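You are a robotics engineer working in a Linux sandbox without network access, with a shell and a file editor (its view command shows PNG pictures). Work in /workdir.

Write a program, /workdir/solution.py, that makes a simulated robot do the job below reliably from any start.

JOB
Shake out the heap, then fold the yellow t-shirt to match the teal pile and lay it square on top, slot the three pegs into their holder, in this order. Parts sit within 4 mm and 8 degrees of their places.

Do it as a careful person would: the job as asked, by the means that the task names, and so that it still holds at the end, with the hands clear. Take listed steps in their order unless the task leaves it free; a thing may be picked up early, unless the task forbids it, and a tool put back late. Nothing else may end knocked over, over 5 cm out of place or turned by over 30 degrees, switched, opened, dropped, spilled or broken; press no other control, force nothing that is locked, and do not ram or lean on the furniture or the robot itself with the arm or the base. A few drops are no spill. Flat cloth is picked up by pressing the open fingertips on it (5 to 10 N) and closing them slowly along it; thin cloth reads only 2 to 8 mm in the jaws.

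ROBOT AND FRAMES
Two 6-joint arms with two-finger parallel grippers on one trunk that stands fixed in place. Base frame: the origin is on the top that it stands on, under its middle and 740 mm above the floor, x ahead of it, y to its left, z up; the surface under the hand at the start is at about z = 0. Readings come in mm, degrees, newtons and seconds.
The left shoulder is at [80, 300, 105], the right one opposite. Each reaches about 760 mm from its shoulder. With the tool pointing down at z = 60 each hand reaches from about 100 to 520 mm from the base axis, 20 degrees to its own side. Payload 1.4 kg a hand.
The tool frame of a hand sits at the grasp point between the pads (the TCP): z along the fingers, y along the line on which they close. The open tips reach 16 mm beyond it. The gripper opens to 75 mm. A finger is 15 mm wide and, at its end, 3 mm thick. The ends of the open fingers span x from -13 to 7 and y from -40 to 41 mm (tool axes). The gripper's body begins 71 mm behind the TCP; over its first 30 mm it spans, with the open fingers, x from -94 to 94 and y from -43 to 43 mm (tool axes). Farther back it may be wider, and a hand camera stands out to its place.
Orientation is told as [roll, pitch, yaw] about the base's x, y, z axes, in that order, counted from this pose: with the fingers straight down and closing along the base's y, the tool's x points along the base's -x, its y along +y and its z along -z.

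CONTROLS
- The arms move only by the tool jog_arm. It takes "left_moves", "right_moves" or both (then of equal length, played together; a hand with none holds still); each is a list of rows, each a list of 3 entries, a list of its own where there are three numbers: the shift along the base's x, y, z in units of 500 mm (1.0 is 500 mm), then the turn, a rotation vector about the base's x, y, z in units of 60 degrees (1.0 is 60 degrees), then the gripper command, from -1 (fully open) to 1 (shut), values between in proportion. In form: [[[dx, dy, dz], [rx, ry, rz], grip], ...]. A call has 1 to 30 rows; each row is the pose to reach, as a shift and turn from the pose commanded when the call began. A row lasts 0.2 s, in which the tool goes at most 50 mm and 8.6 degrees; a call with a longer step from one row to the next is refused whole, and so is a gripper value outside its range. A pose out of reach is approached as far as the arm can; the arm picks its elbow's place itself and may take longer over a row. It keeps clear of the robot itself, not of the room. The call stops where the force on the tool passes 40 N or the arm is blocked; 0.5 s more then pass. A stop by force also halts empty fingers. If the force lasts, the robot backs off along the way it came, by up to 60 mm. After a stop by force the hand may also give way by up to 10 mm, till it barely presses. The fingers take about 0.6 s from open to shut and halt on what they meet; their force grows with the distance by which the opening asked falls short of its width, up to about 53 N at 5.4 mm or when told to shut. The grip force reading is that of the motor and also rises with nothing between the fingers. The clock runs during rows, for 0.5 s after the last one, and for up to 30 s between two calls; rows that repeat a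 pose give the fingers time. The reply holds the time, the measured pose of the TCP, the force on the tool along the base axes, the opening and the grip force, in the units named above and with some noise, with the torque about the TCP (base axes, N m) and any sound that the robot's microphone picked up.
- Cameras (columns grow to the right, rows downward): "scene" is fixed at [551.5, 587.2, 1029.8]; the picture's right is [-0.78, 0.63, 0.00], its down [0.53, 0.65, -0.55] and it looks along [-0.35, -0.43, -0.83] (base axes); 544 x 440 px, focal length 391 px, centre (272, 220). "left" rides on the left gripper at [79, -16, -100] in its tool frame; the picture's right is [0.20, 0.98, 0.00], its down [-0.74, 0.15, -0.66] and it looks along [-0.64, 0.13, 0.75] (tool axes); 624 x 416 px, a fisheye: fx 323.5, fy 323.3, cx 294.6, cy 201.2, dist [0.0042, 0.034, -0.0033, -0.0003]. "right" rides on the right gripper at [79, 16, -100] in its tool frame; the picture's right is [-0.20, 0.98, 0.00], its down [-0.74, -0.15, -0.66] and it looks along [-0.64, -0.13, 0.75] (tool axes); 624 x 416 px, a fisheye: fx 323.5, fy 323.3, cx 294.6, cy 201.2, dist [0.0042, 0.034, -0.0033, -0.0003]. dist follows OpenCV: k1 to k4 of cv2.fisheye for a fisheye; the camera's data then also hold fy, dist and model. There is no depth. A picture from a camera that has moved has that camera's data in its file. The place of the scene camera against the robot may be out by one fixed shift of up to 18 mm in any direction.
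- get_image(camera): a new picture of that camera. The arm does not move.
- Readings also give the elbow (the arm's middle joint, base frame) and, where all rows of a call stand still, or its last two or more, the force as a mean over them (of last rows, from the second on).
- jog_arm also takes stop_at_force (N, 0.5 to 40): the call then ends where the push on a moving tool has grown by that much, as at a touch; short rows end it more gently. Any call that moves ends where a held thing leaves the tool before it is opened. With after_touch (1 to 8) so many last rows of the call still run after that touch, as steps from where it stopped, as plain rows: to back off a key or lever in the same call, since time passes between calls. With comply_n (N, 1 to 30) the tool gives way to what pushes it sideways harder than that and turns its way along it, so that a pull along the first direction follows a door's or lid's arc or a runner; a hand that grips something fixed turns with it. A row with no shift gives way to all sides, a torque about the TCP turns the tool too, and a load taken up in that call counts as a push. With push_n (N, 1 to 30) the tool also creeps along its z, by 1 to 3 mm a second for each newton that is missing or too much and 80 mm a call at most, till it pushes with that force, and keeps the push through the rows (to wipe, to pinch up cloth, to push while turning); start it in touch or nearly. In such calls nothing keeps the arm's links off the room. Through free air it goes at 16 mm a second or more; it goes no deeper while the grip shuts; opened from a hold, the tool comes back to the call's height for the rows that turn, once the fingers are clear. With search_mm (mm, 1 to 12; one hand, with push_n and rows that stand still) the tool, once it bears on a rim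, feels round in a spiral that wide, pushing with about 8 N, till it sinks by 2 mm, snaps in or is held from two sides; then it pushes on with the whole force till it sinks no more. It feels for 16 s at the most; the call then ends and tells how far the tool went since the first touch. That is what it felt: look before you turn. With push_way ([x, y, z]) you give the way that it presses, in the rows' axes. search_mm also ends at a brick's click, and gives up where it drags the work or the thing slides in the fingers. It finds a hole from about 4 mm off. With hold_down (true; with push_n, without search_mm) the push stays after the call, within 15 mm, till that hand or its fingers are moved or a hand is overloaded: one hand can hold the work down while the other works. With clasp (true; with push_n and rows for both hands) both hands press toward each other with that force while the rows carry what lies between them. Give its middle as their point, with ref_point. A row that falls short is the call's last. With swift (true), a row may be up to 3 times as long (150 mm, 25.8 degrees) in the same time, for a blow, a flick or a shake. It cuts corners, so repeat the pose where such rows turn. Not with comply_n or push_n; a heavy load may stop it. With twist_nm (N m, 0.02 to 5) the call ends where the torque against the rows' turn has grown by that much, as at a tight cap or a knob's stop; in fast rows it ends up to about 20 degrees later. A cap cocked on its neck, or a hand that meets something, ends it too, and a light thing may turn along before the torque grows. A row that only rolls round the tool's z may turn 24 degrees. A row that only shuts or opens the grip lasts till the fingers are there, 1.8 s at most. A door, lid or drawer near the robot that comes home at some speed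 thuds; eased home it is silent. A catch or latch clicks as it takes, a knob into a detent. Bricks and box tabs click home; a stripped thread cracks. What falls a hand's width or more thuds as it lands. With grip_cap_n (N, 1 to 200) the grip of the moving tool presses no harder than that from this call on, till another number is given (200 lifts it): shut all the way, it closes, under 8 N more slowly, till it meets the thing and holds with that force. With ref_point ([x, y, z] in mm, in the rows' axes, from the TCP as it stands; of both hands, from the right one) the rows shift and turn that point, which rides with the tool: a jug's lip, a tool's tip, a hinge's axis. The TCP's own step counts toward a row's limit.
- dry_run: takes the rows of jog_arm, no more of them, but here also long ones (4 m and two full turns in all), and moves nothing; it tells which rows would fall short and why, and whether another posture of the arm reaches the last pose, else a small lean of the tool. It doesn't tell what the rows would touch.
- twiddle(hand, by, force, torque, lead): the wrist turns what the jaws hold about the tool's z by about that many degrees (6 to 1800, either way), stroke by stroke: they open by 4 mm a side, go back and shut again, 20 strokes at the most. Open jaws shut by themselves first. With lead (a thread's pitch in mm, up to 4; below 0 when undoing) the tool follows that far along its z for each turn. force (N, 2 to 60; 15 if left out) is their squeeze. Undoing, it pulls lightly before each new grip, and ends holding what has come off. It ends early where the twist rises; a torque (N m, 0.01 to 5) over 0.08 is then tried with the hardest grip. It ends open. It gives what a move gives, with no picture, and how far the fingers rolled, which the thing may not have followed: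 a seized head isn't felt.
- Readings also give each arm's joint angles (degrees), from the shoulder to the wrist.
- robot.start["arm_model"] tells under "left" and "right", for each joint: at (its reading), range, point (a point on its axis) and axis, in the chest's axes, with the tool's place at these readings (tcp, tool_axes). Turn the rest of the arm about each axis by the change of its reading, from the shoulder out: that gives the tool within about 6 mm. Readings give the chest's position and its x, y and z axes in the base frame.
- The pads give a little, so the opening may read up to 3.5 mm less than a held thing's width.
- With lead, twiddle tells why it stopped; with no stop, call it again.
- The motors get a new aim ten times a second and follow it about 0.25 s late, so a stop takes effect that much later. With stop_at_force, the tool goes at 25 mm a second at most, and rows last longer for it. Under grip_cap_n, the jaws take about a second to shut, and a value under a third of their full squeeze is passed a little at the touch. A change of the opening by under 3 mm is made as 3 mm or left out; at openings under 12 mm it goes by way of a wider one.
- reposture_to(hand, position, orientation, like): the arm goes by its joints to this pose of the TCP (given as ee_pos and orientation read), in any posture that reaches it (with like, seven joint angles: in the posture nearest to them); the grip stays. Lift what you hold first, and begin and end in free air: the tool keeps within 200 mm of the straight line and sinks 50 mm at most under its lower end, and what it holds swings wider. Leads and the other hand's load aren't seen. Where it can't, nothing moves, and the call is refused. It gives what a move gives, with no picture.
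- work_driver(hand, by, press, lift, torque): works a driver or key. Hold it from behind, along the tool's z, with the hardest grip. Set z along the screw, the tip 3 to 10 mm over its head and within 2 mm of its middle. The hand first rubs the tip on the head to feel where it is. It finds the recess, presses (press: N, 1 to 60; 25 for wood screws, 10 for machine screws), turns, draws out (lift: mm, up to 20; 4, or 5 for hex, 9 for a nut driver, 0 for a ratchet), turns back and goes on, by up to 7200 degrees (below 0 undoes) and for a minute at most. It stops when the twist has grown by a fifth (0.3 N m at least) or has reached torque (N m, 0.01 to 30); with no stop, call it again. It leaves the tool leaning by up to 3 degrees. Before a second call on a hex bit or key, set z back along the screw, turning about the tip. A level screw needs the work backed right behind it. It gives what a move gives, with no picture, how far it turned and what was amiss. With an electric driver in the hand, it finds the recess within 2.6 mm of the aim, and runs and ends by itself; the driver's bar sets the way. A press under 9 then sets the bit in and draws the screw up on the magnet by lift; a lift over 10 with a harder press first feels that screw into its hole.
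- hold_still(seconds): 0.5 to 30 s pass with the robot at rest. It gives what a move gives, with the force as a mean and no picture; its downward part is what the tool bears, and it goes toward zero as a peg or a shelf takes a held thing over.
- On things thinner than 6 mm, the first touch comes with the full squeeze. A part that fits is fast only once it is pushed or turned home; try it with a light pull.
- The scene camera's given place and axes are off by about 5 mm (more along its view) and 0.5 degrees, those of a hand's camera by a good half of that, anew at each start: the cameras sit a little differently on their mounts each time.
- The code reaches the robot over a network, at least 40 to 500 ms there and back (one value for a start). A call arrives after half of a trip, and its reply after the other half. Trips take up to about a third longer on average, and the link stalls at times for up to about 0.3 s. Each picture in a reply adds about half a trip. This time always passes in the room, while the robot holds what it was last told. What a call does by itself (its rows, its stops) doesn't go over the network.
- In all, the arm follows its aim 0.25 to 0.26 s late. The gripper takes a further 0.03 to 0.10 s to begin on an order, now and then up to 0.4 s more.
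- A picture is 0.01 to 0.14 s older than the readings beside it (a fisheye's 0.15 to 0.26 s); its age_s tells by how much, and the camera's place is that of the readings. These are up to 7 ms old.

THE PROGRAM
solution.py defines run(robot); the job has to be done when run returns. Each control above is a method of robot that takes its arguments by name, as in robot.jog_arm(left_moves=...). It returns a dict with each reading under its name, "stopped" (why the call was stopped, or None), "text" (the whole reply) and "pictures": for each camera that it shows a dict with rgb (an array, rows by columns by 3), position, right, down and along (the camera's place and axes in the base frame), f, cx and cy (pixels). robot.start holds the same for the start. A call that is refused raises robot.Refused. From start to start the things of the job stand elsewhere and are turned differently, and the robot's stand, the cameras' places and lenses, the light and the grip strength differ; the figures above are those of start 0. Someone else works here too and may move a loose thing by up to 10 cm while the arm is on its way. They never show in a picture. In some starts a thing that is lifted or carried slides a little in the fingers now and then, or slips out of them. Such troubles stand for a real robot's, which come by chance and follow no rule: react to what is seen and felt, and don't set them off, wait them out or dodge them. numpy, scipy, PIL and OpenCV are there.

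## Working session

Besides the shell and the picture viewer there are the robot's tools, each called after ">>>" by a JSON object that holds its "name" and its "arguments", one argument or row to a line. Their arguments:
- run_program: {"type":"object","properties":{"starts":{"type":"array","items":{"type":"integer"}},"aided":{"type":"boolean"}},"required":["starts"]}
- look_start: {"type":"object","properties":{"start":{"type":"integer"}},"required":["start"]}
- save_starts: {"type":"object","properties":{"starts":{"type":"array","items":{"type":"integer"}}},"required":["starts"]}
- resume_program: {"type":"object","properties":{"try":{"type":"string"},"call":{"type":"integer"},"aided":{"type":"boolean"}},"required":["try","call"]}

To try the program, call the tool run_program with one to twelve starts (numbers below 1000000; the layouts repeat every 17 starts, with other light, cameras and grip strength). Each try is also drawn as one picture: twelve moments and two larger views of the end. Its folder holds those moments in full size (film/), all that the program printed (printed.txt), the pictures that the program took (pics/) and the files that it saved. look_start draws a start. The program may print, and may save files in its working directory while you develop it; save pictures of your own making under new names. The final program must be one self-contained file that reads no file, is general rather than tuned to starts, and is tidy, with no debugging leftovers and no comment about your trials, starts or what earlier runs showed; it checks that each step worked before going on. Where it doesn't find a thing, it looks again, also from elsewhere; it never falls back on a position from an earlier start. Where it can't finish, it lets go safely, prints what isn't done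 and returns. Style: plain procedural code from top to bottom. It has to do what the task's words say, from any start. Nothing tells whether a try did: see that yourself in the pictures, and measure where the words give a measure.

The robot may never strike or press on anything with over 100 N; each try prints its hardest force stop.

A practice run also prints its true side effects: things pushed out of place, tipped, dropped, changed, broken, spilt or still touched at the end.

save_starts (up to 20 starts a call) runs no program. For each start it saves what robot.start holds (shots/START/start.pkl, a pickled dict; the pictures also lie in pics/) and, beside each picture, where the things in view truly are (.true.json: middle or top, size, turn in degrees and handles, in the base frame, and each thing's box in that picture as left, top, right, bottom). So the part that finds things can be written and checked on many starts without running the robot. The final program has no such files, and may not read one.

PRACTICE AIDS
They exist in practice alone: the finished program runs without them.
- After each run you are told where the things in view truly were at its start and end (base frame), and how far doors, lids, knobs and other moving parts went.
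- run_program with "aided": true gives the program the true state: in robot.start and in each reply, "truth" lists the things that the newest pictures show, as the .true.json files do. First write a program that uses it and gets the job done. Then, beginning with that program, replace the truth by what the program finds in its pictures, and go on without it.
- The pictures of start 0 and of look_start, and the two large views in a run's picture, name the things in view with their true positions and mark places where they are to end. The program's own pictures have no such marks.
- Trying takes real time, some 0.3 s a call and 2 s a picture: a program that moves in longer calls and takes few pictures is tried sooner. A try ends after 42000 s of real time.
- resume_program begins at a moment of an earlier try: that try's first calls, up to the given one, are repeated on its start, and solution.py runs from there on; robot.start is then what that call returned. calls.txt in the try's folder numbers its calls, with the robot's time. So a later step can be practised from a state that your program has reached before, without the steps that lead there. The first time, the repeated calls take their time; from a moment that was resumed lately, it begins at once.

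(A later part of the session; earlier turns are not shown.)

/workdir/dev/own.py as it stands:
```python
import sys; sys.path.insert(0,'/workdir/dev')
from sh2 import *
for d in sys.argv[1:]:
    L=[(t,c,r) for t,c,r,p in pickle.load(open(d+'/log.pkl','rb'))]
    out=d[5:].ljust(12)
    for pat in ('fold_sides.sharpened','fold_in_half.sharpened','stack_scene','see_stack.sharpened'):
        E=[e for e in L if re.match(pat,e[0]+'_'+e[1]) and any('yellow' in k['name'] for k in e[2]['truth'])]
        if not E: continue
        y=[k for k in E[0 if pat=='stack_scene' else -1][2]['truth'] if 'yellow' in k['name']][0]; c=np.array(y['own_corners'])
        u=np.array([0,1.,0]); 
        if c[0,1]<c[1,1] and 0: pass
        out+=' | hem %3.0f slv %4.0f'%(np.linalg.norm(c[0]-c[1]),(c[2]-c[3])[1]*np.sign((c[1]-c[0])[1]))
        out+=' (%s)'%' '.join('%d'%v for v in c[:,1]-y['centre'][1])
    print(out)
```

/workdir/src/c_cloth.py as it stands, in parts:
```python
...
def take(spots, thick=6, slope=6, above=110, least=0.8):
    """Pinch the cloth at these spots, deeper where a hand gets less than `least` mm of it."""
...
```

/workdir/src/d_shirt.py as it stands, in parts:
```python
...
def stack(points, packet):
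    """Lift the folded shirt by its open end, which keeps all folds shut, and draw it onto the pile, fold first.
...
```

View /tmp/a.png

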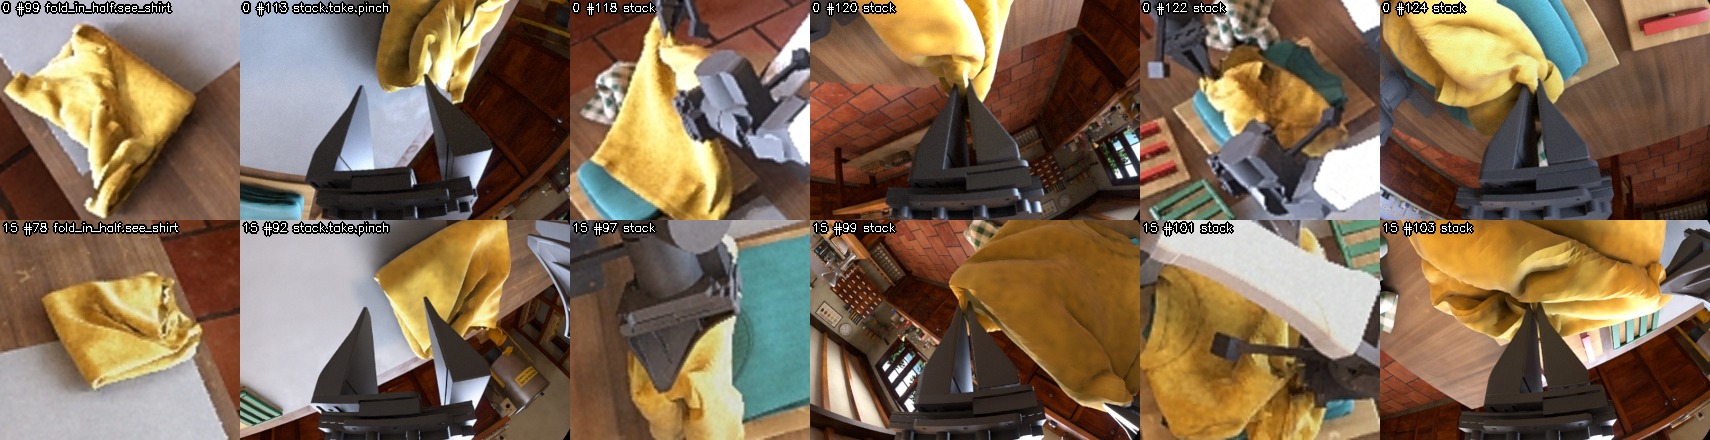

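```bash
cd /workdir; cat > dev/wall.py <<'E'
import sys,re
for d in sys.argv[1:]:
    seen={}; last=None
    for l in open(d+'/log.txt'):
        m=re.match(r'#(\d+) (\S+) t ([\d.]+) wall (\d+)',l)
        if m:
            k=m[2].split('.')[0]
            if k!=last and k in('shake_out','calibrate','fold_sides','fold_in_half','stack','see_stack','slot_pegs','undo'): seen[len(seen)]=(k[:6],round(float(m[3])),int(m[4])//60)
            last=k; end=(round(float(m[3])),int(m[4])//60)
    print(d[5:].ljust(12),' '.join('%s %d/%d'%v for v in seen.values()),'END',end)
E
python dev/wall.py runs/028_* runs/026_*; grep -A12 "^#1[45][0-9] stack" runs/026_start5/log.txt | cut -c1-170 | head -70
```

```text
028_start1   shake_ 8/0 calibr 98/25 fold_s 157/28 fold_i 232/47 stack 259/55 see_st 317/82 END (324, 82)
028_start12  shake_ 8/0 calibr 93/28 fold_s 142/31 fold_i 208/50 stack 247/66 see_st 316/97 END (322, 97)
028_start13  shake_ 10/0 calibr 82/20 fold_s 136/23 fold_i 207/39 stack 238/47 see_st 284/71 END (290, 72)
028_start14  shake_ 8/0 calibr 237/72 fold_s 288/74 fold_i 357/90 stack 396/97 see_st 466/121 END (472, 121)
028_start15  shake_ 8/0 calibr 83/23 fold_s 130/25 fold_i 196/41 stack 220/49 see_st 273/75 END (278, 76)
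028_start16  shake_ 7/0 calibr 71/19 fold_s 116/21 fold_i 176/37 stack 206/48 see_st 246/69 END (251, 69)
028_start2   shake_ 10/0 calibr 114/36 fold_s 168/39 fold_i 242/59 stack 271/67 see_st 328/92 END (334, 92)
028_start21  shake_ 7/0 calibr 67/18 fold_s 109/20 fold_i 166/35 stack 195/47 see_st 233/67 END (238, 67)
028_start4   shake_ 7/0 calibr 74/19 fold_s 120/21 fold_i 180/37 stack 203/44 see_st 252/74 END (257, 75)
028_start7   shake_ 7/0 calibr 104/30 fold_s 147/32 fold_i 205/49 stack 231/56 see_st 289/86 END (297, 87)
028_start8   shake_ 8/0 calibr 73/18 fold_s 117/20 fold_i 181/37 stack 212/48 see_st 260/70 END (265, 70)
028_start9   shake_ 7/0 calibr 103/27 fold_s 150/29 fold_i 229/53 stack 257/60 see_st 300/78 END (306, 78)
026_start0   shake_ 10/0 calibr 118/34 fold_s 164/36 fold_i 225/57 stack 257/70 see_st 302/85 slot_p 308/86 END (418, 93)
026_start1   shake_ 12/0 calibr 90/22 fold_s 148/25 fold_i 221/44 stack 256/59 see_st 300/77 undo 307/78 shake_ 335/88 END (399, 100)
026_start12  shake_ 11/0 calibr 90/24 fold_s 139/26 fold_i 204/43 stack 228/57 see_st 264/73 slot_p 270/73 END (391, 81)
026_start14  shake_ 12/0 calibr 125/37 fold_s 177/40 fold_i 243/62 stack 275/72 see_st 315/89 slot_p 321/89 END (448, 97)
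026_start2   shake_ 13/0 slot_p 288/88 END (479, 100)
026_start3   shake_ 10/0 calibr 100/30 fold_s 146/32 fold_i 207/52 stack 230/60 see_st 269/79 slot_p 275/79 END (381, 86)
026_start4   shake_ 10/0 calibr 74/19 fold_s 123/22 fold_i 184/39 stack 213/53 see_st 251/73 slot_p 256/73 END (364, 81)
026_start5   shake_ 11/0 calibr 106/32 fold_s 156/34 fold_i 220/55 stack 242/62 see_st 282/82 slot_p 288/83 END (424, 93)
026_start6   shake_ 11/0 calibr 108/30 fold_s 159/33 fold_i 225/55 stack 248/63 see_st 290/89 slot_p 296/90 END (590, 113)
026_start7   shake_ 9/0 calibr 104/33 fold_s 148/35 fold_i 214/60 slot_p 260/79 END (379, 88)
026_start8   shake_ 10/0 calibr 74/20 fold_s 117/23 fold_i 186/46 stack 208/56 see_st 244/74 slot_p 249/75 END (374, 84)
026_start9   shake_ 11/0 slot_p 69/4 END (223, 15)
#145 stack.see_pile.park t 241.7 wall 3761  
    left [144.4 534.7 153.5] err [-1. -0.  3.] [-0.4, -15.2, 70.9] F [1.0, 2.2, 2.5] w 18.7
    right [ 141.5 -527.6  146.5] err [-4.  7. -4.] [0.0, -12.9, -72.9] F [-0.2, 1.2, -1.2] w 74.9
  TRUTH #146 ('peg h', [497.0, -395.0, 8.0], 90.0, 0) ('red p', [505.0, -593.0, 17.0], 95.0, 0) ('red p', [500.0, -546.0, 17.0], 95.0, 0) ('red p', [496.0, -500.0, 17.0],
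  TRUTH #146 {'centre': [267.0, 5.0, 17.0], 'corners': [[357.0, 89.0, 16.0], [158.0, 83.0, 16.0], [157.0, -67.0, 10.0], [363.0, -77.0, 11.0]], 'top_z': 42.0, 'own_corners
  TRUTH pile [282.0, -486.0, 39.0] 89.0
  pile scene [ 280. -492.] [ 1. -0.] 208.0 176.0
  fly [-40, -28, -28, -20, -20]
#147 stack.see_pile.sharpened t 244.2 wall 3769  
    right [ 272.2 -499.5  230.1] err [ 1. -5.  4.] [8.1, 31.3, -166.0] F [0.1, -1.7, 0.4] w 74.9
#148 stack.see_pile.sharpened t 245.1 wall 3771  
    right [ 272.3 -499.4  230.2] err [0. 0. 0.] [8.1, 31.3, -166.0] F [-0.6, -1.1, 0.8] w 74.9
  TRUTH #149 ('peg h', [497.0, -395.0, 8.0], 90.0, 0) ('red p', [505.0, -593.0, 17.0], 95.0, 0) ('red p', [500.0, -546.0, 17.0], 95.0, 0) ('red p', [496.0, -500.0, 17.0],
  pile hand [ 282. -484.] -0.0 216.0 176.0
  fly [-40, -28, -28, -20, -20]
#150 stack.take.pinch t 247.8 wall 3779  
    left [318.6 108.1  72.3] err [-0.  0.  4.] [-36.3, -3.0, 0.7] F [0.0, 0.0, 0.8] w 46.8
  TRUTH #151 ('peg h', [497.0, -395.0, 8.0], 90.0, 0) ('red p', [505.0, -593.0, 17.0], 95.0, 0) ('red p', [500.0, -546.0, 17.0], 95.0, 0) ('red p', [496.0, -500.0, 17.0],
  refine left [319.  97.] guess [0. 0.] shift [2. 0.] agreed 0.81
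    snap -1
#152 stack.take.pinch t 249.3 wall 3797  
    left [322.9  92.3  12.7] err [ 1. -1. -3.] [-36.8, -1.8, 0.7] F [0.9, 1.6, 6.6] w 46.8
#153 stack.take.pinch t 252.5 wall 3926  
    left [320.3  66.    4. ] err [-3. -7.  5.] [-40.1, -0.4, 0.5] F [2.2, 2.3, 9.7] w 4.3
  fly [-40, -28, -28, -20, -20]
#154 stack.take.pinch t 254.9 wall 4001  
    right [352.9 -50.1  65.7] err [2. 4. 4.] [-11.4, 10.4, -86.9] F [-2.7, -2.0, -0.5] w 44.6
  TRUTH #155 ('peg h', [497.0, -395.0, 8.0], 90.0, 0) ('red p', [505.0, -593.0, 17.0], 95.0, 0) ('red p', [500.0, -546.0, 17.0], 95.0, 0) ('red p', [496.0, -500.0, 17.0],
  refine right [353. -53.] guess [0. 0.] shift [ 2. -5.] agreed 0.9
    snap 1
#156 stack.take.pinch t 256.5 wall 4060  
    right [344.4 -57.5   6.8] err [-2. -2. -2.] [-11.8, 9.4, -87.3] F [-0.4, -0.5, 2.1] w 44.6
#157 stack.take.pinch t 259.2 wall 4183  
    right [325.8 -53.9   2.4] err [3. 6. 0.] [-11.6, 11.9, -87.7] F [4.8, -0.9, 10.3] w 6.1
  stack {'left': (array([320.,  66.]), array([ 371., -422.])), 'right': (array([326., -54.]), array([ 371., -546.]))} span 120.0 hang 188
#158 stack.carry.go t 266.3 wall 4570  
    left [ 211.6 -367.   250.1] err [  4.   6. -12.] [-171.1, -83.6, 84.1] F [-0.7, 1.4, -0.4] w 4.0
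    right [ 203.9 -498.3  248.8] err [-4. -2. -9.] [23.3, -19.8, -99.6] F [1.0, 1.0, -0.4] w 5.8
#159 stack.carry.go t 267.8 wall 4630  
    left [ 174.1 -410.6  251.6] err [  6.   6. -10.] [-154.4, -81.0, 63.3] F [-0.6, 4.2, -1.6] w 4.0
    right [ 167.  -540.8  248.7] err [-1.  0. -9.] [18.2, -29.5, -98.9] F [0.0, 0.3, 1.4] w 5.8
  TRUTH #160 ('peg h', [497.0, -395.0, 8.0], 90.0, 0) ('red p', [505.0, -593.0, 17.0], 95.0, 0) ('red p', [500.0, -546.0, 17.0], 95.0, 0) ('red p', [496.0, -500.0, 17.0],
  TRUTH #160 {'centre': [165.0, -491.0, 170.0], 'corners': [[156.0, -393.0, 92.0], [98.0, -573.0, 79.0], [175.0, -589.0, 73.0], [187.0, -396.0, 165.0]], 'top_z': 275.0, '
  TRUTH pile [282.0, -486.0, 39.0] 89.0
#161 stack.carry.go t 272.4 wall 4803  
    left [ 366.6 -421.2   69.6] err [-5. -4. -1.] [-91.8, -2.1, 19.9] F [0.1, -0.3, 0.4] w 4.0
    right [ 368.5 -544.9   70.8] err [-2. -4.  4.] [-5.1, -2.6, -91.4] F [-1.0, 1.8, 0.7] w 5.8
  TRUTH #162 ('peg h', [497.0, -395.0, 8.0], 90.0, 0) ('red p', [505.0, -593.0, 17.0], 95.0, 0) ('red p', [500.0, -546.0, 17.0], 95.0, 0) ('red p', [496.0, -500.0, 17.0],
  TRUTH #162 {'centre': [294.0, -495.0, 65.0], 'corners': [[382.0, -402.0, 67.0], [194.0, -399.0, 59.0], [206.0, -605.0, 69.0], [374.0, -573.0, 63.0]], 'top_z': 93.0, 'ow
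  TRUTH pile [282.0, -486.0, 39.0] 89.0
#163 stack.let_go.go t 274.8 wall 4894  
```

```bash
cd /workdir; for d in runs/028_* runs/026_* runs/023_*; do echo -n "$d $(head -1 $d/log.txt | grep -o "'pleft.*'proll" | cut -c1-90) | "; python - $d <<'E'
import sys,re
L=open(sys.argv[1]+'/log.txt').read().split('\n'); o=[]
for i,l in enumerate(L):
    if re.match(r'#\d+ stack.take.pinch',l):
        m=re.match(r'\s+(\w+) .* w ([\d.]+)',L[i+1])
        if float(m[2])<20: o.append(m[1][0]+m[2])
    if re.match(r'#\d+ stack.carry',l): last=[re.search(r'w ([\d.]+)',x)[1] for x in L[i+1:i+3] if ' w ' in x]; o.append('/'.join(last))
print(' '.join(o))
E
done; python dev/own.py runs/028_* | cut -c1-200
```

```text
runs/028_start1 'pleft': (34, 30, 0), 'pright': (34, 30, 0), 'pslope': (35, 25), 'proll | l4.1 r3.8 r6.7 3.8/4.3 3.8/4.3 3.8/4.3
runs/028_start12 'pleft': (28, 26, 0), 'pright': (28, 26, 0), 'pslope': (35, 25), 'proll | l3.1 l5.5 r2.3 r3.1 r5.9 4.3/3.1 4.3/3.1
runs/028_start13 'pleft': (34, 30, 0), 'pright': (34, 30, 0), 'pslope': (25, 15), 'proll | l4.8 r4.8 4.4/4.2 4.4/4.2 4.4/4.2
runs/028_start14 'pleft': (34, 30, 0), 'pright': (34, 30, 0), 'pslope': (35, 25), 'proll | l3.4 l2.9 l4.2 r4.4 3.9/4.2 3.9/4.2 3.6/4.2
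runs/028_start15 'pleft': (34, 30, 0), 'pright': (34, 30, 0), 'pslope': (35, 25), 'proll | l4.5 r3.6 r5.0 4.1/4.5 4.1/4.5 4.1/4.5
runs/028_start16 'pleft': (34, 30, 0), 'pright': (34, 30, 0), 'pslope': (35, 25), 'proll | l6.2 r5.4 5.1/5.1 5.1/4.9
runs/028_start2 'pleft': (34, 30, 0), 'pright': (34, 30, 0), 'pslope': (35, 25), 'proll | l7.5 r3.7 r5.7 6.8/5.0 6.8/5.0 6.7/4.9
runs/028_start21 'pleft': (40, 30, 0), 'pright': (40, 30, 0), 'pslope': (35, 25), 'proll | l4.3 r4.3 4.2/4.1 4.1/4.1
runs/028_start4 'pleft': (34, 30, 0), 'pright': (34, 30, 0), 'pslope': (15, 15), 'proll | l4.8 r3.8 r4.5 4.3/3.8 4.0/3.8
runs/028_start7 'pleft': (34, 30, 0), 'pright': (34, 30, 0), 'pslope': (35, 25), 'proll | l6.1 r3.1 r3.8 r4.0 4.1/3.8 4.1/3.8 4.1/3.8 4.1/3.8 4.1/3.8 4.1/3.8 4.1/3.8 4.1/3.8
runs/028_start8 'pleft': (26, 32, 12), 'pright': (26, 32, 12), 'pslope': (35, 25), 'proll | l4.0 l4.3 r4.7 4.0/4.3 4.0/4.3 4.0/4.3
runs/028_start9 'pleft': (42, 35, 0), 'pright': (42, 35, 0), 'pslope': (35, 35), 'proll | l7.6 r6.1 6.5/4.7 6.1/4.7
runs/026_start0 'pleft': (32, 24, 0), 'pright': (26, 30, 0), 'pslope': (35, 12), 'proll | l2.2 l5.9 r8.8 4.8/7.5 4.8/7.5 4.6/7.5
runs/026_start1 'pleft': (32, 24, 0), 'pright': (26, 30, 0), 'pslope': (35, 12), 'proll | l4.3 r8.7 4.1/8.1 4.1/8.1 3.8/5.5
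runs/026_start12 'pleft': (32, 24, 0), 'pright': (26, 30, 0), 'pslope': (35, 12), 'proll | l3.1 r7.0 3.1/6.6 3.1/6.6
runs/026_start14 'pleft': (32, 24, 0), 'pright': (26, 30, 0), 'pslope': (35, 12), 'proll | l6.0 r8.3 4.7/7.5 4.7/7.5 4.4/7.5
runs/026_start2 'pleft': (32, 24, 0), 'pright': (26, 30, 0), 'pslope': (35, 12), 'proll | 
runs/026_start3 'pleft': (32, 24, 0), 'pright': (26, 30, 0), 'pslope': (35, 12), 'proll | l4.0 r6.8 3.6/6.4 3.6/6.4 3.2/6.2 6.2
runs/026_start4 'pleft': (32, 24, 0), 'pright': (26, 30, 0), 'pslope': (35, 12), 'proll | l3.8 r6.4 3.5/5.9 3.5/5.9 3.4/5.9
runs/026_start5 'pleft': (32, 24, 0), 'pright': (26, 30, 0), 'pslope': (35, 12), 'proll | l4.3 r6.1 4.0/5.8 4.0/5.8 4.0/5.8
runs/026_start6 'pleft': (32, 24, 0), 'pright': (26, 30, 0), 'pslope': (35, 12), 'proll | l5.7 r8.8 4.7/8.1 4.7/8.1 4.5/8.1 8.1
runs/026_start7 'pleft': (32, 24, 0), 'pright': (26, 30, 0), 'pslope': (35, 12), 'proll | 
runs/026_start8 'pleft': (32, 24, 0), 'pright': (26, 30, 0), 'pslope': (35, 12), 'proll | l5.0 r8.6 4.3/7.2 4.3/7.2 4.3/7.6
runs/026_start9 'pleft': (32, 24, 0), 'pright': (26, 30, 0), 'pslope': (35, 12), 'proll | 
runs/023_start1 'pleft': (32, 24, 0), 'pend_pinch': 1, 'pright': (26, 30, 0), 'pslope': (35, 12), 'proll | 
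runs/023_start13 'pleft': (32, 24, 0), 'pend_pinch': 1, 'pright': (26, 30, 0), 'pslope': (35, 12), 'proll | l3.6 r6.1 3.2/6.0 3.2/6.0 3.2/6.0
runs/023_start15 'pleft': (32, 24, 0), 'pend_pinch': 1, 'pright': (26, 30, 0), 'pslope': (35, 12), 'proll | l3.5 r6.2 3.0/5.9 3.0/5.9 3.0/5.9
runs/023_start16 'pleft': (32, 24, 0), 'pend_pinch': 1, 'pright': (26, 30, 0), 'pslope': (20, 12), 'proll | l8.6 r7.0 3.8/6.5 3.8/6.5 3.8/6.5
runs/023_start18 'pleft': (32, 30, 0), 'pend_pinch': 1, 'pright': (26, 38, 0), 'pslope': (35, 12), 'proll | l3.8 r8.0 3.6/7.1 3.6/7.1 3.4/7.1
runs/023_start21 'pleft': (32, 24, 0), 'pend_pinch': 0, 'pright': (32, 24, 0), 'pslope': (35, 25), 'proll | l5.0 r3.4 4.8/2.7 5.0/2.5 3.8/2.5 2.5
runs/023_start25 'pleft': (32, 24, 0), 'pend_pinch': 1, 'pright': (26, 30, 0), 'pslope': (35, 12), 'proll | l5.3 r9.0 5.1/7.8 5.1/7.8 4.8/7.8
runs/023_start30 'pleft': (32, 24, 0), 'pend_pinch': 1, 'pright': (26, 30, 0), 'pslope': (35, 30), 'proll | l3.5 r7.0 3.1/6.2 3.1/6.2 3.1/6.2
runs/023_start32 'pleft': (32, 24, 0), 'pend_pinch': 1, 'pright': (26, 30, 0), 'pslope': (35, 12), 'proll | l3.4 r6.7 3.4/6.4 3.2/6.4
runs/023_start33 'pleft': (32, 24, 0), 'pend_pinch': 1, 'pright': (26, 30, 0), 'pslope': (35, 12), 'proll | l4.2 r6.2 3.8/5.9 3.8/5.9 3.8/5.8
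runs/023_start4 'pleft': (32, 24, 0), 'pend_pinch': 0, 'pright': (32, 24, 0), 'pslope': (35, 25), 'proll | 
runs/023_start8 'pleft': (32, 24, 0), 'pend_pinch': 1, 'pright': (26, 30, 0), 'pslope': (35, 12), 'proll | l3.6 r6.5 3.2/6.1 3.2/6.1 3.2/6.1 6.1
028_start1   | hem  60 slv   -6 (-24 33 -24 -18) | hem  59 slv   36 (-28 28 -12 -48) | hem 166 slv   97 (-60 25 52 -45) | hem 171 slv  118 (-57 45 70 -48)
028_start12  | hem  66 slv  -43 (-70 -8 -1 42) | hem  63 slv   14 (-43 15 -17 -31) | hem 167 slv  140 (-62 -1 97 -43) | hem 136 slv  136 (-59 3 102 -34)
028_start13  | hem  48 slv    3 (-30 17 -7 -10) | hem  44 slv   63 (-22 21 -4 -67) | hem  51 slv   70 (-30 19 -9 -79) | hem  47 slv   89 (-28 18 8 -81)
028_start14  | hem  71 slv  -34 (-72 -1 21 55) | hem  61 slv   19 (-48 12 5 -14) | hem 193 slv -101 (-73 -95 64 -37) | hem 241 slv -114 (-48 -86 93 -21)
028_start15  | hem  53 slv   -2 (-18 35 -30 -28) | hem  59 slv   75 (-20 39 -4 -79) | hem 211 slv -137 (83 16 -12 -149) | hem 138 slv -140 (105 13 -11 -151)
028_start16  | hem  65 slv   -7 (-41 24 -14 -7) | hem  75 slv   59 (-39 35 1 -58) | hem  65 slv   62 (-23 37 3 -59) | hem  81 slv   70 (-48 33 10 -60)
028_start2   | hem  94 slv  -38 (-76 14 21 59) | hem  99 slv   54 (-62 33 49 -5) | hem 114 slv   98 (-72 34 57 -41) | hem 102 slv   77 (-65 28 59 -18)
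028_start21  | hem  72 slv   30 (-48 24 0 -30) | hem  77 slv   98 (-43 34 13 -85) | hem  84 slv   72 (-60 18 22 -50) | hem  68 slv  139 (-47 18 23 -116)
028_start4   | hem  68 slv   53 (-57 11 18 -35) | hem  73 slv  110 (-50 23 28 -82) | hem  69 slv   78 (-47 18 11 -67) | hem  70 slv  124 (-48 21 27 -97)
028_start7   | hem  54 slv  -91 (-29 22 -49 42) | hem  58 slv    7 (-25 32 -39 -46) | hem 140 slv   -9 (62 9 -26 -35) | hem 120 slv  -36 (87 14 -28 -64)
028_start8   | hem  52 slv    4 (-28 23 21 17) | hem  54 slv   74 (-26 28 5 -69) | hem 176 slv -131 (51 12 13 -118) | hem 170 slv -165 (73 -6 15 -150)
028_start9   | hem  56 slv  -65 (-57 -1 -20 45) | hem  61 slv   46 (-36 25 3 -43) | hem 169 slv  -83 (77 19 5 -78) | hem 132 slv -111 (88 30 -17 -128)
```

```bash
cd /workdir; cp -r src old/src_028; cat dev/ed.py; cat src/fake.py | head -120
```

```text
import re
A,B,C,D,P=['/workdir/src/%s.py'%n for n in ('a_arm','b_see','c_cloth','d_shirt','e_pegs')]
def sub(f,a,b,cnt=1):
    s=open(f).read(); assert s.count(a)>=1,(f,a); open(f,'w').write(s.replace(a,b) if cnt==0 else s.replace(a,b,cnt))
def redef(f,name,new):
    s=open(f).read(); m=re.search(r'^def %s\(.*?(?=^\n\n\S|\Z)'%name,s,re.S|re.M); assert m,name
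    open(f,'w').write(s[:m.start()]+new.lstrip('\n')+s[m.end()+(2 if not new else 0):])
import pickle, json, numpy as np, sys, os, cv2, time
from scipy.spatial.transform import Rotation as Rot
sys.path.insert(0,'/workdir/dev'); import cam
class Refused(Exception): pass
def sym(pts,x0,y0): return np.array([(x0+s,y0+t) for t,s in pts]+[(x0+s,y0-t) for t,s in pts[::-1]],float)
FLAT=[(160,0),(160,262),(205,258),(242,338),(135,395),(55,428),(0,410)]
def rect(c,yaw,l,w):
    u=np.array([np.cos(np.radians(yaw)),np.sin(np.radians(yaw))]); v=np.array([-u[1],u[0]])
    return np.array([np.array(c[:2])+u*a*l/2+v*b*w/2 for a,b in((1,1),(1,-1),(-1,-1),(-1,1))])
class Fake:
    Refused=Refused
    def __init__(s,i,ns):
        s.ns=ns; s.start=pickle.load(open(f'/workdir/shots/{i}/start.pkl','rb'))
        s.T=s.start['truth']=json.load(open(f'/workdir/shots/{i}/pics/000_scene.true.json'))['things']
        s.r=dict(s.start); s.r['text']=''; s.bad=[]; s.stage='heap'; s.drag=np.zeros(2); s.hook(); s.shut=False; s.gap=[]
        t=[t for t in s.T if 'teal' in t['name']][0]; s.pile=np.array(t['centre'][:2]); s.yaw=t['yaw']-90
        s.mount={}
        for h in('left','right'):
            p,R=s.pose(h); c=s.start['pictures'][h]; s.mount[h]={k:R.T@(np.array(c[k])-(p if k=='position' else 0)) for k in('position','right','down','along')}
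        dice=np.random.default_rng(i); s.err={k:u+dice.normal(size=len(u))*sd for k,(u,sd) in ns['ERRORS'].items()}
    def pose(s,h): return np.array(s.r[h+'_ee_pos']),Rot.from_euler('xyz',s.r[h+'_orientation'],degrees=True).as_matrix()@np.diag([-1.,1,-1])
    def shirt(s):
        V=s.ns['V']; sk=s.ns['state'].get('skew',0); y=8*sk; k=s.stage
        if k=='heap': return np.array([t for t in s.T if 'yellow' in t['name']][0]['corners'])[:,:2]+s.drag,0,2
        if k=='s1': return sym([(158,0),(158,250),(200,240),(245,315)],240,y),0,2
        if k=='cross': return sym(FLAT,0,0)@np.array([[0,1],[-1,0]])+[310,24],0,2
        y=0; hx=V.get('hemx',160); P=sym(FLAT,0,0); T=lambda P: P@s.ns['turn'](s.ns['UP'],sk)[:2,:2].T+s.ns['lane'](0)
        if k=='flat':
            if not hasattr(s,'spread'): P[:,1]=np.clip(P[:,1],-205,205)
            return T(P),0,2
        sg=1 if V.get('order',['left'])[0]=='left' else -1; P[:,1]=y+sg*np.minimum(sg*(P[:,1]-y),94)
        if k=='f1': return T(P),0,3
        P[:,1]=np.clip(P[:,1],y-94,y+94)
        if k=='f2': return T(P),0,3
        if k=='half': return T(rect((80,0),0,220,178)),0,5
        return rect(s.pile,s.yaw,226,188),52,0
    def hook(s):
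        import inspect
        def wrap(name,after):
            f=s.ns[name]
            def g(*a,**k):
                r=f(*a,**k); after([x.function for x in inspect.stack(0)]); return r
            s.ns[name]=g
        def lg(names):
            if 'take' in names: return
            if 'take_heap' in names: s.drag=s.drag+s.ns['pose'](list(s.ns['state']['grip'])[-1])[0][:2]-list(s.ns['state']['grip'].values())[-1]['p']
            for n,k in dict(shake_and_lay='s1',lay_crosswise='cross',lay_in_lane='flat',fold_side='f2' if s.stage=='f1' else 'f1',fold_in_half='half',stack='on',draw_out='s1').items():
                if n in names: s.stage=k
        wrap('let_go',lg)
        s.ns['slot_pegs']=lambda:None; s.ns['neckline']=lambda *a: (3 if s.stage in('half','on') else 0 if s.stage!='s1' or s.ns['V']['A'] else 3,None)
    def jog_arm(s,swift=False,**kw):
        r=dict(s.r); n=0; TIP=s.ns['TIP']; tr={}
        for h in('left','right'):
            v=kw.get(h+'_moves'); p0,R0=s.pose(h); tr[h]=[(p0+R0@TIP,R0)]*30
            if not v: continue
            assert 1<=len(v)<=30 and n in(0,len(v)); n=len(v); pl,Rl=p0,R0
            for j,(d,w,g) in enumerate(v):
                p=p0+np.array(d)*500; R=Rot.from_rotvec(np.array(w)*60,degrees=True).as_matrix()@R0
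                k=3 if swift else 1
                assert np.linalg.norm(p-pl)<=50*k and np.degrees(Rot.from_matrix(R@Rl.T).magnitude())<=8.6*k,(h,p,pl,np.degrees(Rot.from_matrix(R@Rl.T).magnitude()))
                q=s.ns['joints'](h,p+R@TIP,R)
                if (q<[-148,-88,24,-88,-88,-118]).any() or (q>[173,118,175,88,88,118]).any() or min(q[2]-127,q[2]+.35*q[3]-150)>0: s.bad.append((r['time_s'],h,p.round().tolist(),q.round().tolist()))
                if h=='right' and kw.get('push_n') and g<0 and (s.stage in('half','on')) and 'push_board' in [x.function for x in __import__('inspect').stack(0)]:
                    d=(p[:2]-s.pile)[1]
                    if abs(d)<114: s.pile=s.pile+[0,d-np.sign(d)*114]
                pl,Rl=p,R; tr[h][j]=(p+R@TIP,R)
            r[h+'_ee_pos']=p.round(2).tolist(); r[h+'_orientation']=Rot.from_matrix(R@np.diag([-1.,1,-1])).as_euler('xyz',degrees=True).round(2).tolist()
            r[h+'_grip_width']=max(4.9 if s.stage=='half' else 3.9,(1-g)*37.5)
        B=[s.ns['balls'](h,np.array([s.ns['joints'](h,*a) for a in tr[h][:n]])) for h in('left','right')]; RAD=s.ns['RADII']
        g=s.ns['gap'](*B).min(); pole=min((np.linalg.norm(b[...,:2],axis=-1)-RAD).min() for b in B); low=min((b[:,:-1,2]-RAD[:-1]).min() for b in B)
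        if g<28 or pole<48 or low<2: s.gap.append((r['time_s'],round(g),round(pole),round(low)))
        shut=min(r['left_grip_width'],r['right_grip_width'])<4
        s.shut=shut
        r['time_s']=round(r['time_s']+n*.2+.7,1); s.r=r
        return r
    def get_image(s,camera):
        c={k:(np.array(v) if isinstance(v,list) else v) for k,v in s.start['pictures'][camera].items()}
        if camera!='scene':
            p,R=s.pose(camera)
            for k,v in s.mount[camera].items(): c[k]=R@v+(p if k=='position' else 0)
        n=s.ns; read=dict(c); eye=np.array(c['position'],float); eff=np.eye(6)
        if camera!='scene': eff=np.vstack([n['twists'](camera,p+R@n['TIP'],R,eye),np.kron(np.eye(2),R.T)])
        tw=s.err[camera]@eff; c=dict(c,position=eye+tw[:3],**{k:n['turn_by'](tw[3:])@c[k] for k in('right','down','along')})
        im=np.zeros_like(c['rgb']); im[:]=(150,105,70); P,z,lay=s.shirt()
        def draw(P,z,col):
            Q=np.concatenate([np.linspace(a,b,30) for a,b in zip(P,np.roll(P,-1,0))])
            cv2.fillPoly(im,[np.clip(cam.project(c,np.c_[Q,np.full(len(Q),z)]),-2e3,2e3).astype(np.int32)],col)
        if z==0:
            for k in(2,6,12,18,24)[:lay]: draw(P,k,(235,190,60))
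        for k in(8,20,30,40,50): draw(rect(s.pile,s.yaw,225,185),k,(70,160,165))
        t=[t for t in s.T if 'holder' in t['name']][0]; draw(rect(t['centre'],t['yaw'],94,100),16,(70,130,90))
        if z: draw(P,z+10,(235,190,60))
        c=dict(read,rgb=im); s.r=dict(s.r,time_s=round(s.r['time_s']+.4,1))
        return {'pictures':{camera:c},'truth':s.T}
    def report(s):
        n=s.ns; tool=n['tool']; out=[]
        uses=[((490,220,3),tool(0)),((490,-20,12),tool(0,(10,-10))),((180,-140,3),tool(0)),((550,75,3),tool(-35,(20,-15))),((165,75,20),tool(-145,(15,-15))),((320,70,3),tool(0,(0,-35))),((345,-420,66),tool(10,(25,-70)))]
        for h in('left','right'):
            for p,R in uses:
                p=np.array(p,float)
                if h=='right':
                    M=np.diag([1,-1,1]); p=M@p; R=M@R@M
                    if p[1]>400: p,R=np.array([370,-560,66.]),tool(-90)
                out.append((s.err[h]-n['state']['errors'][h])[:7]@n['twists'](h,p,R,p)[:,:3])
        print('calibration errors',' '.join(str(o.round().astype(int)) for o in out)); s.out=np.array(out)
    def hold_still(s,seconds): return s.r
if __name__=='__main__':
    import warnings; warnings.simplefilter('ignore')
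    os.makedirs('/tmp/fk',exist_ok=True); os.chdir('/tmp/fk'); os.system('rm -f *.jpg')
    for i in sys.argv[1:]:
        ns={}; exec(compile(open('/workdir/solution.py').read(),'/workdir/solution.py','exec'),ns); t=time.time()
        open('log.txt','w'); f=Fake(int(i),ns); ns['V']['A']=int(i)%17 in (0,2,3,5,6,7,9,10,11,14); ns['run'](f); f.report(); print('END',i,f.r['time_s'],'cpu %.0f'%(time.time()-t),'bad',list({b[0]:b for b in f.bad}.values())[:12],'gap',f.gap,flush=True); os.system('grep -E "SETBACK|STOP" log.txt|head -3')
```

```bash
cd /workdir; cat src/e_pegs.py
```

```text
# ---------------------------------------------------------------- pegs and holder

SLOTS = (30.0, 0.0, -30.0)  # places of the slots across the holder
SLOT_FLOOR, RAIL_TOP = 8, 16
GRIP_HEIGHT = 8.5  # of the fingertips over a held peg's underside, so that they stay above the rails
TABLE_END = 575  # beyond this x the cameras see the room


def greenness(view):
    r, g, b = view[..., 0], view[..., 1], view[..., 2]
    return (g - r - np.maximum(0, b - g + 8)) / (g + 30)


def redness(view):
    r, g, b = view[..., 0], view[..., 1], view[..., 2]
    return (r - g - 2.5 * np.maximum(0, g - b)) / (r + 30) - 0.12


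def green(view, step):
    return (greenness(view) > 0.03) & (view[..., 2] - view[..., 0] < 0.8 * (view[..., 1] - view[..., 0]))


def green_block(view, step):
    """Green, without the fringe of the teal pile, and with the slots between the holder's rails filled in."""
    pile = morph(morph(teal(view, step), cv2.MORPH_OPEN, 40 / step), cv2.MORPH_DILATE, 14 / step)
    return morph(green(view, step) & ~pile, cv2.MORPH_CLOSE, 30 / step)


def red(view, step):
    return (redness(view) > 0.08) & (view[..., 0] > 70)


def pink(view):
    """Red, even where glare has bleached it."""
    r, g, b = view[..., 0], view[..., 1], view[..., 2]
    return r - g - 1.5 * np.maximum(0, g - b) > 6


def holder_shape(hit):
    """How far inside the holder's green parts each line of sight passes; `hit` gives its x and y at a height."""
    levels = [hit(z) for z in (SLOT_FLOOR, RAIL_TOP)]
    outline = np.max([np.minimum(47 - abs(x), 50 - abs(y)) for x, y in levels], 0)
    slots = [np.min([np.minimum(41 - abs(x), 7.8 - abs(y - slot)) for x, y in levels], 0) for slot in SLOTS]
    return np.minimum(outline, -np.max(slots, 0))


def peg_shape(hit, layers=((0.5, 10), (3, 28), (8.5, 38), (14, 28), (16.5, 10))):
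    """Likewise for a peg; each layer has a height and tells how far the tapered end reaches there."""
    levels = [(hit(z), length) for z, length in layers]
    return np.max([np.minimum(np.minimum(38 + x, length - x), 6 - abs(y)) for (x, y), length in levels], 0)


def slotted_peg_shape(hit):
    return peg_shape(hit, ((6.5, 36), (8.5, 38), (14, 28), (16.5, 10)))


def placed(frame, places, z):
    """Points for a grid of places at one height in the frame of a pose."""
    return frame[0] + np.dstack([places, np.full(places.shape[:2], z)]) @ frame[1].T


def fit(picture, colour, shape, guess, half, doubt):
    """Pose of a thing, near a guess, at which its shape covers the pixels of its colour best, and the misfit.

    `doubt` tells how far the guess may be off: shifts and turns along the thing's own axes.
    """
    p, R = guess
    points = placed(guess, grid((0, 0), half, 1), 10)
    view = sample(picture, points)
    strength = colour(view)
    dim = view.max(-1) < 0.42 * np.percentile(view.max(-1), 70)
    glare = (view.min(-1) > 215) | ((view.min(-1) > 150) & (redness(view) > -0.1))
    hidden = (dim & (strength < 0.1)) | glare | (red(view, 1) & (colour is greenness))
    clear = ~morph(hidden, cv2.MORPH_DILATE, 3)
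    target = np.clip(0.4 + 5 * strength, 0, 1)
    eye, doubt = np.array(picture["position"], float), np.array(doubt, float)

    def moved(change):
        return p + R @ (change * doubt)[:3], R @ cv2.Rodrigues(np.radians((change * doubt)[3:]))[0]

    def misfit(change, blur, used):
        q, S = moved(change)
        origin, sight = (eye - q) @ S, (points[used] - eye) @ S
        inside = shape(lambda z: (origin[:2] + sight[:, :2] * (z - origin[2]) / sight[:, 2:]).T)
        wrong = 0.5 + 0.5 * np.tanh(inside / blur) - target[used]
        return np.concatenate([np.tanh(1.5 * wrong) * blur / 1.5, change * 2.5])

    change = np.zeros(6)
    for blur, skip in ((5, 3), (2, 2), (0.8, 1)):
        used = clear & (np.indices(clear.shape) % skip == 0).all(0)
        found = least_squares(misfit, change, args=(blur, used), max_nfev=12)
        change = found.x
    state['fit'] = view, target, clear, np.arctanh(misfit(change, 0.8, np.ones(clear.shape, bool))[:-6].reshape(clear.shape) * 1.5 / .8) / 1.5 + target  #dbg
    return moved(change), (abs(found.fun) > 0.38).sum() / max(1200, target[used].sum())


def combined(a, b):
    """Pose b, given in the frame of pose a."""
    return a[0] + a[1] @ b[0], a[1] @ b[1]


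def inverse(a):
    return -a[1].T @ a[0], a[1].T


def level(p, yaw):
    return at(p, SLOT_FLOOR), turn(UP, yaw)


def holder_in(picture, guess=None):
    """The holder's pose in a hand's picture, or None."""
    guesses = [guess] if guess else []
    for points in patches(picture, green_block, np.array(picture["position"]) + [80, 0, 0], 300, 2, (12,)):
        centre, axis, length, width = box_of(points)
        if 60 < min(length, width) and max(length, width) < 135:
            guesses += [(at(centre, 0), turn(UP, angle(axis) + extra)) for extra in (0, 90, -90)]
    for start in guesses:
        if start[1][0, 0] > -0.1:
            holder, misfit = fit(picture, greenness, holder_shape, start, 64, (10, 10, 10, 3, 3, 6))
            log('  holder', show(holder), 'misfit', round(misfit, 3))  #dbg
            stayed = start is guess and np.linalg.norm(holder[0] - guess[0]) < 8
            if misfit < (0.42 if stayed else 0.2):
                return holder
    return None


def pegs_in(picture, centre, half):
    """Rough poses of the pegs in a picture, by their near ends, since glare may bleach the far ones."""
    found = []
    for points in patches(picture, red, centre, half, 1, (20,)):
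        middle, axis, length, width = box_of(points)
        if width > length:
            axis, length, width = left_of(axis) * np.sign(-axis[1]), width, length
        log('  red', middle.round(), round(angle(axis)), round(length), round(width))  #dbg
        if 16 < length < 110 and width < 36 and middle[0] - axis[0] * length / 2 < TABLE_END - 15:
            found.append(level(middle + axis * (40 - length / 2), angle(axis)))
    return found


def seat(holder, slot):
    return combined(holder, (np.array([0, slot, SLOT_FLOOR]), np.eye(3)))


def peg_in_slot(picture, holder, slot):
    """The pose of the peg that covers a slot, if one does, and whether it lies flat in it."""
    place = seat(holder, slot)
    if pink(sample(picture, placed(place, grid((-15, 0), (18, 5), 1), 14))).mean() < 0.15:
        return None, False
    peg, misfit = fit(picture, redness, slotted_peg_shape, place, (50, 14), (5, 5, 0.3, 0.2, 0.3, 5))
    off = combined(inverse(place), peg)
    aside = abs(off[0][1]) + 38 * abs(off[1][1, 0])
    log('  seated', slot, show(off), 'aside', aside.round(1), 'misfit', round(misfit, 3))  #dbg
    return peg, misfit < 0.25 and abs(off[0][0]) < 6 and aside < V['aside']


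def upright(places, yaw):
    """Tool axes with which the right hand reaches these places, its jaws level and closing across `yaw`."""
    return plan({"right": (np.array(places), tool(yaw))}, SAME_SLOPE)[0]["right"]


def find_holder():
    """Roughly where the scene camera shows the holder."""
    for radius in (200, 320):
        park((450, -380), radius)
        for points in patches(look("scene"), green_block, (400, -200), (200, 560), 2, (12,)):
            if all(75 < size < 160 for size in box_of(points)[2:]):
                return box_of(points)[0]
    raise Setback("the peg holder is not in sight")


def survey_pegs():
    """The holder, its empty slots and the pegs that are not yet in it, seen from aside and above."""
    holder, loose = None, []
    for shift in ((-70, -90), (-70, -170), (-60, 110), (-70, -280), (-150, -60), (-70, -20)):
        place = at(state["holder"] + shift, 105)
        fly({"right": (place, upright([place], 0))}, 105, 0)
        picture = look("right")
        seen = holder_in(picture)
        if seen:
            holder, state["holder"] = seen, seen[0][:2]
            slots = {slot: peg_in_slot(picture, holder, slot) for slot in SLOTS}
            covering = [peg for peg, _ in slots.values() if peg]
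            loose = [peg for peg, seated in slots.values() if peg and not seated]
        elif not holder:
            state["holder"] = find_holder()
            continue
        margin = (60, 14) if seen else (70, 45)
        loose += [peg for peg in pegs_in(picture, place, 280)
                  if all(abs(combined(inverse(other), peg)[0][:2] / margin).max() > 1 for other in covering)]
        if loose or len(covering) == len(SLOTS):
            return holder, [slot for slot, (peg, _) in slots.items() if not peg], loose
    raise Setback("the holder or a peg is not in sight")


def touch_down():
    """Lower the right hand till it bears on something; gives its height."""
    for _ in range(4):
        z = pose("right")[0][2]
        go(shifted(["right"], 0), rest=6, push_n=V['tpush'], push_way=[0, 0, -1])
        if z - pose("right")[0][2] < 4:
            break
    return pose("right")[0][2]


def holds_peg():
    return state["opening"]["right"] == 0 and reading("right", "grip_width") > 8


def pick_peg(peg, holder, heights):
    """Take a peg by its middle, at the first of these heights over the ground that works; gives its pose in the hand."""
    hand = "right"
    for _ in range(4):
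        R = upright([at(peg[0], 8), at(peg[0], 50), at(holder[0], 50)], angle(peg[1][:, 0]))
        fly({hand: (at(peg[0], 55) + 8 * peg[1][:, 0], R)}, 70, 32)
        picture, before = look(hand), peg
        guesses = [peg] + sorted(pegs_in(picture, peg[0], 130), key=lambda other: np.linalg.norm(other[0] - peg[0]))[:1]
        peg, misfit = min((fit(picture, redness, peg_shape, guess, (55, 16), (8, 5, 1, 0.3, 0.5, 8)) for guess in guesses),
                          key=lambda found: found[1])
        log('  peg', show(peg), 'misfit', round(misfit, 3), 'was', show(before))  #dbg
        if misfit > 0.5:
            raise Setback("the peg is not where it was seen")
        if np.linalg.norm((peg[0] - before[0])[:2]) < 20:
            break
    R = turn(UP, angle(peg[1][:, 0]) - angle(before[1][:, 0])) @ R
    go({hand: (at(peg[0], 36), R)}, rest=1)
    go({hand: (at(peg[0], 14 + sag(R)), R)}, step=24)
    ground = touch_down()
    for height in heights:
        goal = at(peg[0], ground + height), R
        for _ in range(3):
            go({hand: goal}, opening=32)
            if np.linalg.norm((pose(hand)[0] - goal[0]) * (0.5, 0.5, 1)) < 1.3:
                break
        go(shifted([hand], 0), opening=0, rest=3)
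        p, axes = pose(hand)
        log('  ground', round(ground, 1), 'delta', round(p[2] - ground, 1))  #dbg
        if holds_peg():
            return combined(inverse((p, axes)), (at(p, ground), axes_from(np.cross(axes[:, 1], UP), -axes[:, 2])))
        go(shifted([hand], 0), opening=32, rest=2)
    raise Setback("the fingers missed the peg")


def end_gap(picture, holder, y):
    """How far behind the holder's near edge a peg begins that rests on the rails at y."""
    peg = redness(sample(picture, placed(holder, grid((-27, y), (25, 3), 0.25), RAIL_TOP)))
    wall = greenness(sample(picture, placed(holder, grid((-27, y), (25, 8), 0.25), SLOT_FLOOR)))
    return (np.argmax(peg.mean(1) > 0) - np.argmax(wall.mean(1) > 0)) / 4


def see_held_peg(grasp, holder, slot, height=None):
    """The newest estimates of the peg's pose in the hand and of the holder's pose, from the hand's camera.

    `height` tells how far the peg is over the floor of the slot, if that is known.
    """
    picture = look("right")
    if not holds_peg():
        raise Setback("the peg slipped from the fingers")
    holder = holder_in(picture, holder)
    if not holder:
        raise Setback("the holder is not where it was seen")
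    p, R = combined(pose("right"), grasp)
    if height:
        eye = np.array(picture["position"], float)
        p = eye + (p - eye) * (seat(holder, slot)[0][2] + height - eye[2]) / (p[2] - eye[2])
    peg, misfit = fit(picture, redness, peg_shape, (p, R), (55, 14), (6, 3, 0.2, 0.1, 0.3, 0.2))
    grasp = combined(inverse(pose("right")), peg)
    if height:
        x, y = combined(inverse(holder), peg)[0][:2]
        log('  gap', round(x, 1), end_gap(picture, holder, y) - 9.3)  #dbg
        holder = combined(holder, (np.array([np.clip(x + 9.3 - end_gap(picture, holder, y), -3, 10), 0, 0]), np.eye(3)))
    log('  held', height, *map(np.round, peg_offset(grasp, holder, slot), (1, 1)), 'misfit', round(misfit, 3), 'grasp', grasp[0].round(1))  #dbg
    return grasp, holder


def peg_offset(grasp, holder, slot):
    """The held peg's shift and turn from its seat."""
    p, R = combined(inverse(seat(holder, slot)), combined(pose("right"), grasp))
    return p, angle(R[:, 0])


def rest_on_rail(grasp, holder, slot, side):
    """Set the peg on the rail to one side of its slot, where the camera shows its offset without parallax."""
    hand = "right"

    def over_rail(z):
        (p, R), (off, twist) = pose(hand), peg_offset(grasp, holder, slot)
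        return {hand: (at(p + holder[1] @ ([2, 7 * side, 0] - off * [1, 1, 0]), z), turn(UP, -twist) @ R)}

    p, R = pose(hand)
    clear = max(p[2] + 15, SLOT_FLOOR + GRIP_HEIGHT + sag(R) + 30)
    go({hand: (at(p, clear), R)}, step=20)
    for _ in range(4):
        go(over_rail(clear), step=30)
        grasp, holder = see_held_peg(grasp, holder, slot)
        if np.linalg.norm(over_rail(clear)[hand][0] - pose(hand)[0]) < 6:
            break
    go(over_rail(pose(hand)[0][2] - np.clip(peg_offset(grasp, holder, slot)[0][2] - 10, 8, 20)), step=12)
    touch_down()
    return see_held_peg(grasp, holder, slot, RAIL_TOP - SLOT_FLOOR)


def corner_first(grasp, holder, slot, side):
    """Dip a near corner of the peg into the slot, slide it to the slot's side and set the peg upright there;
    tells whether it has sunk to the floor."""
    hand = "right"
    (p, R), twist = pose(hand), peg_offset(grasp, holder, slot)[1]
    origin, axes = seat(holder, slot)
    corner = combined(combined((p, R), grasp), (np.array([-38, 6.5 * side, 0]), np.eye(3)))[0]

    def tipped(x, y, rise, roll, pitch):
        swing = turn(axes[:, 0], -side * roll) @ turn(axes[:, 1], -pitch) @ turn(UP, -twist)
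        place = at(origin + axes @ [x - 38, side * y, RAIL_TOP - SLOT_FLOOR], corner[2] + rise)
        return {hand: (place + swing @ (p - corner), swing @ R)}

    roll, pitch, x, y = V['roll'], V['pitch'], V['cx'], V['cy']
    go(shifted([hand], UP * 12), tipped(x + 3, y - 3, 10, roll, pitch), step=8)
    go(tipped(x, y, 2, roll, pitch), step=5)
    rise = touch_down() - tipped(x, y, 0, roll, pitch)[hand][0][2]
    log('  dipped', round(rise, 1), (pose(hand)[0] - tipped(x, y, rise, roll, pitch)[hand][0]).round(1)); look(hand)  #dbg
    push = {"step": V['sstep'], "rest": 3, "push_n": V['ipush'], "push_way": [0, 0, -1]}
    go(tipped(V['ex'], y, rise, roll, pitch), tipped(V['ex'], V['ey'], rise, roll, V['pitch2']),
       tipped(V['ex'], V['ey2'], rise, 0, 0), wait=1, **push)
    if 1.5 < p[2] - pose(hand)[0][2] < V['sunk']:
        log('  half sunk', round(p[2] - pose(hand)[0][2], 1), 'at', peg_offset(grasp, holder, slot)[0].round(1)); look(hand)  #dbg
        go(shifted([hand], -7 * np.sign(peg_offset(grasp, holder, slot)[0][0] + 1) * axes[:, 0]), **push)
    log('  SANK', round(p[2] - pose(hand)[0][2], 1), 'at', peg_offset(grasp, holder, slot)[0].round(1)); look(hand)  #dbg
    return p[2] - pose(hand)[0][2] > V['sunk']


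def insert_peg(grasp, holder, slot):
    for _ in range(4):
        side = state["side"] = -state["side"]
        grasp, holder = rest_on_rail(grasp, holder, slot, -side)
        if corner_first(grasp, holder, slot, side):
            go(shifted(["right"], -side * V['back'] * holder[1][:, 1]))
            return release_peg()
    raise Setback("the peg does not go into its slot")


def release_peg():
    go(shifted(["right"], 0), opening=26, rest=2)
    go(shifted(["right"], -pose("right")[1][:, 2] * 45), step=20)


def set_down(place):
    """Lay the held peg down; one that is held on its side is rolled upright."""
    hand = "right"
    p, R = pose(hand)
    rolled = turn(np.cross(R[:, 1], UP), -62 if reading(hand, "grip_width") > 14.5 else 0) @ R
    go({hand: (at(p, 60), R)}, {hand: (at(place, 60), R)}, {hand: (at(place, 60), rolled)}, step=30)
    go({hand: (at(place, 22), rolled)}, step=20)
    touch_down()
    release_peg()


def slot_pegs():
    """Put the loose pegs into the empty slots until all three are seen to sit in them.

    A peg that lies on the holder or on its side is first laid down properly beside the holder.
    """
    state.update(holder=find_holder(), side=1)
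    for _ in range(V['prounds']):
        holder, empty, loose = survey_pegs()
        if not loose:
            return
        peg, *others = sorted(loose, key=lambda other: np.linalg.norm(other[0] - holder[0]))
        on_holder = abs(combined(inverse(holder), peg)[0][:2]).max() < 52
        free = next(p for p in (holder[0] + holder[1] @ [-25, y, 0] for y in range(100, 500, 50))
                    if all(np.linalg.norm(other[0] - p) > 48 for other in others))
        try:
            grasp = pick_peg(peg, holder, (1.5,) if on_holder else (GRIP_HEIGHT, 1.5))
            if np.linalg.norm(grasp[0]) < 4.5 or reading("right", "grip_width") > 14.5 or not empty:
                set_down(free)
            else:
                insert_peg(grasp, holder, max(empty, key=lambda s: np.linalg.norm(seat(holder, s)[0] - peg[0])))
        except Setback as setback:
            print("Trying again, as", setback)
            log('SETBACK', setback)  #dbg
            if holds_peg():
                set_down(free)
            else:
                release_peg()
    raise Setback("not all pegs are in the holder")
```

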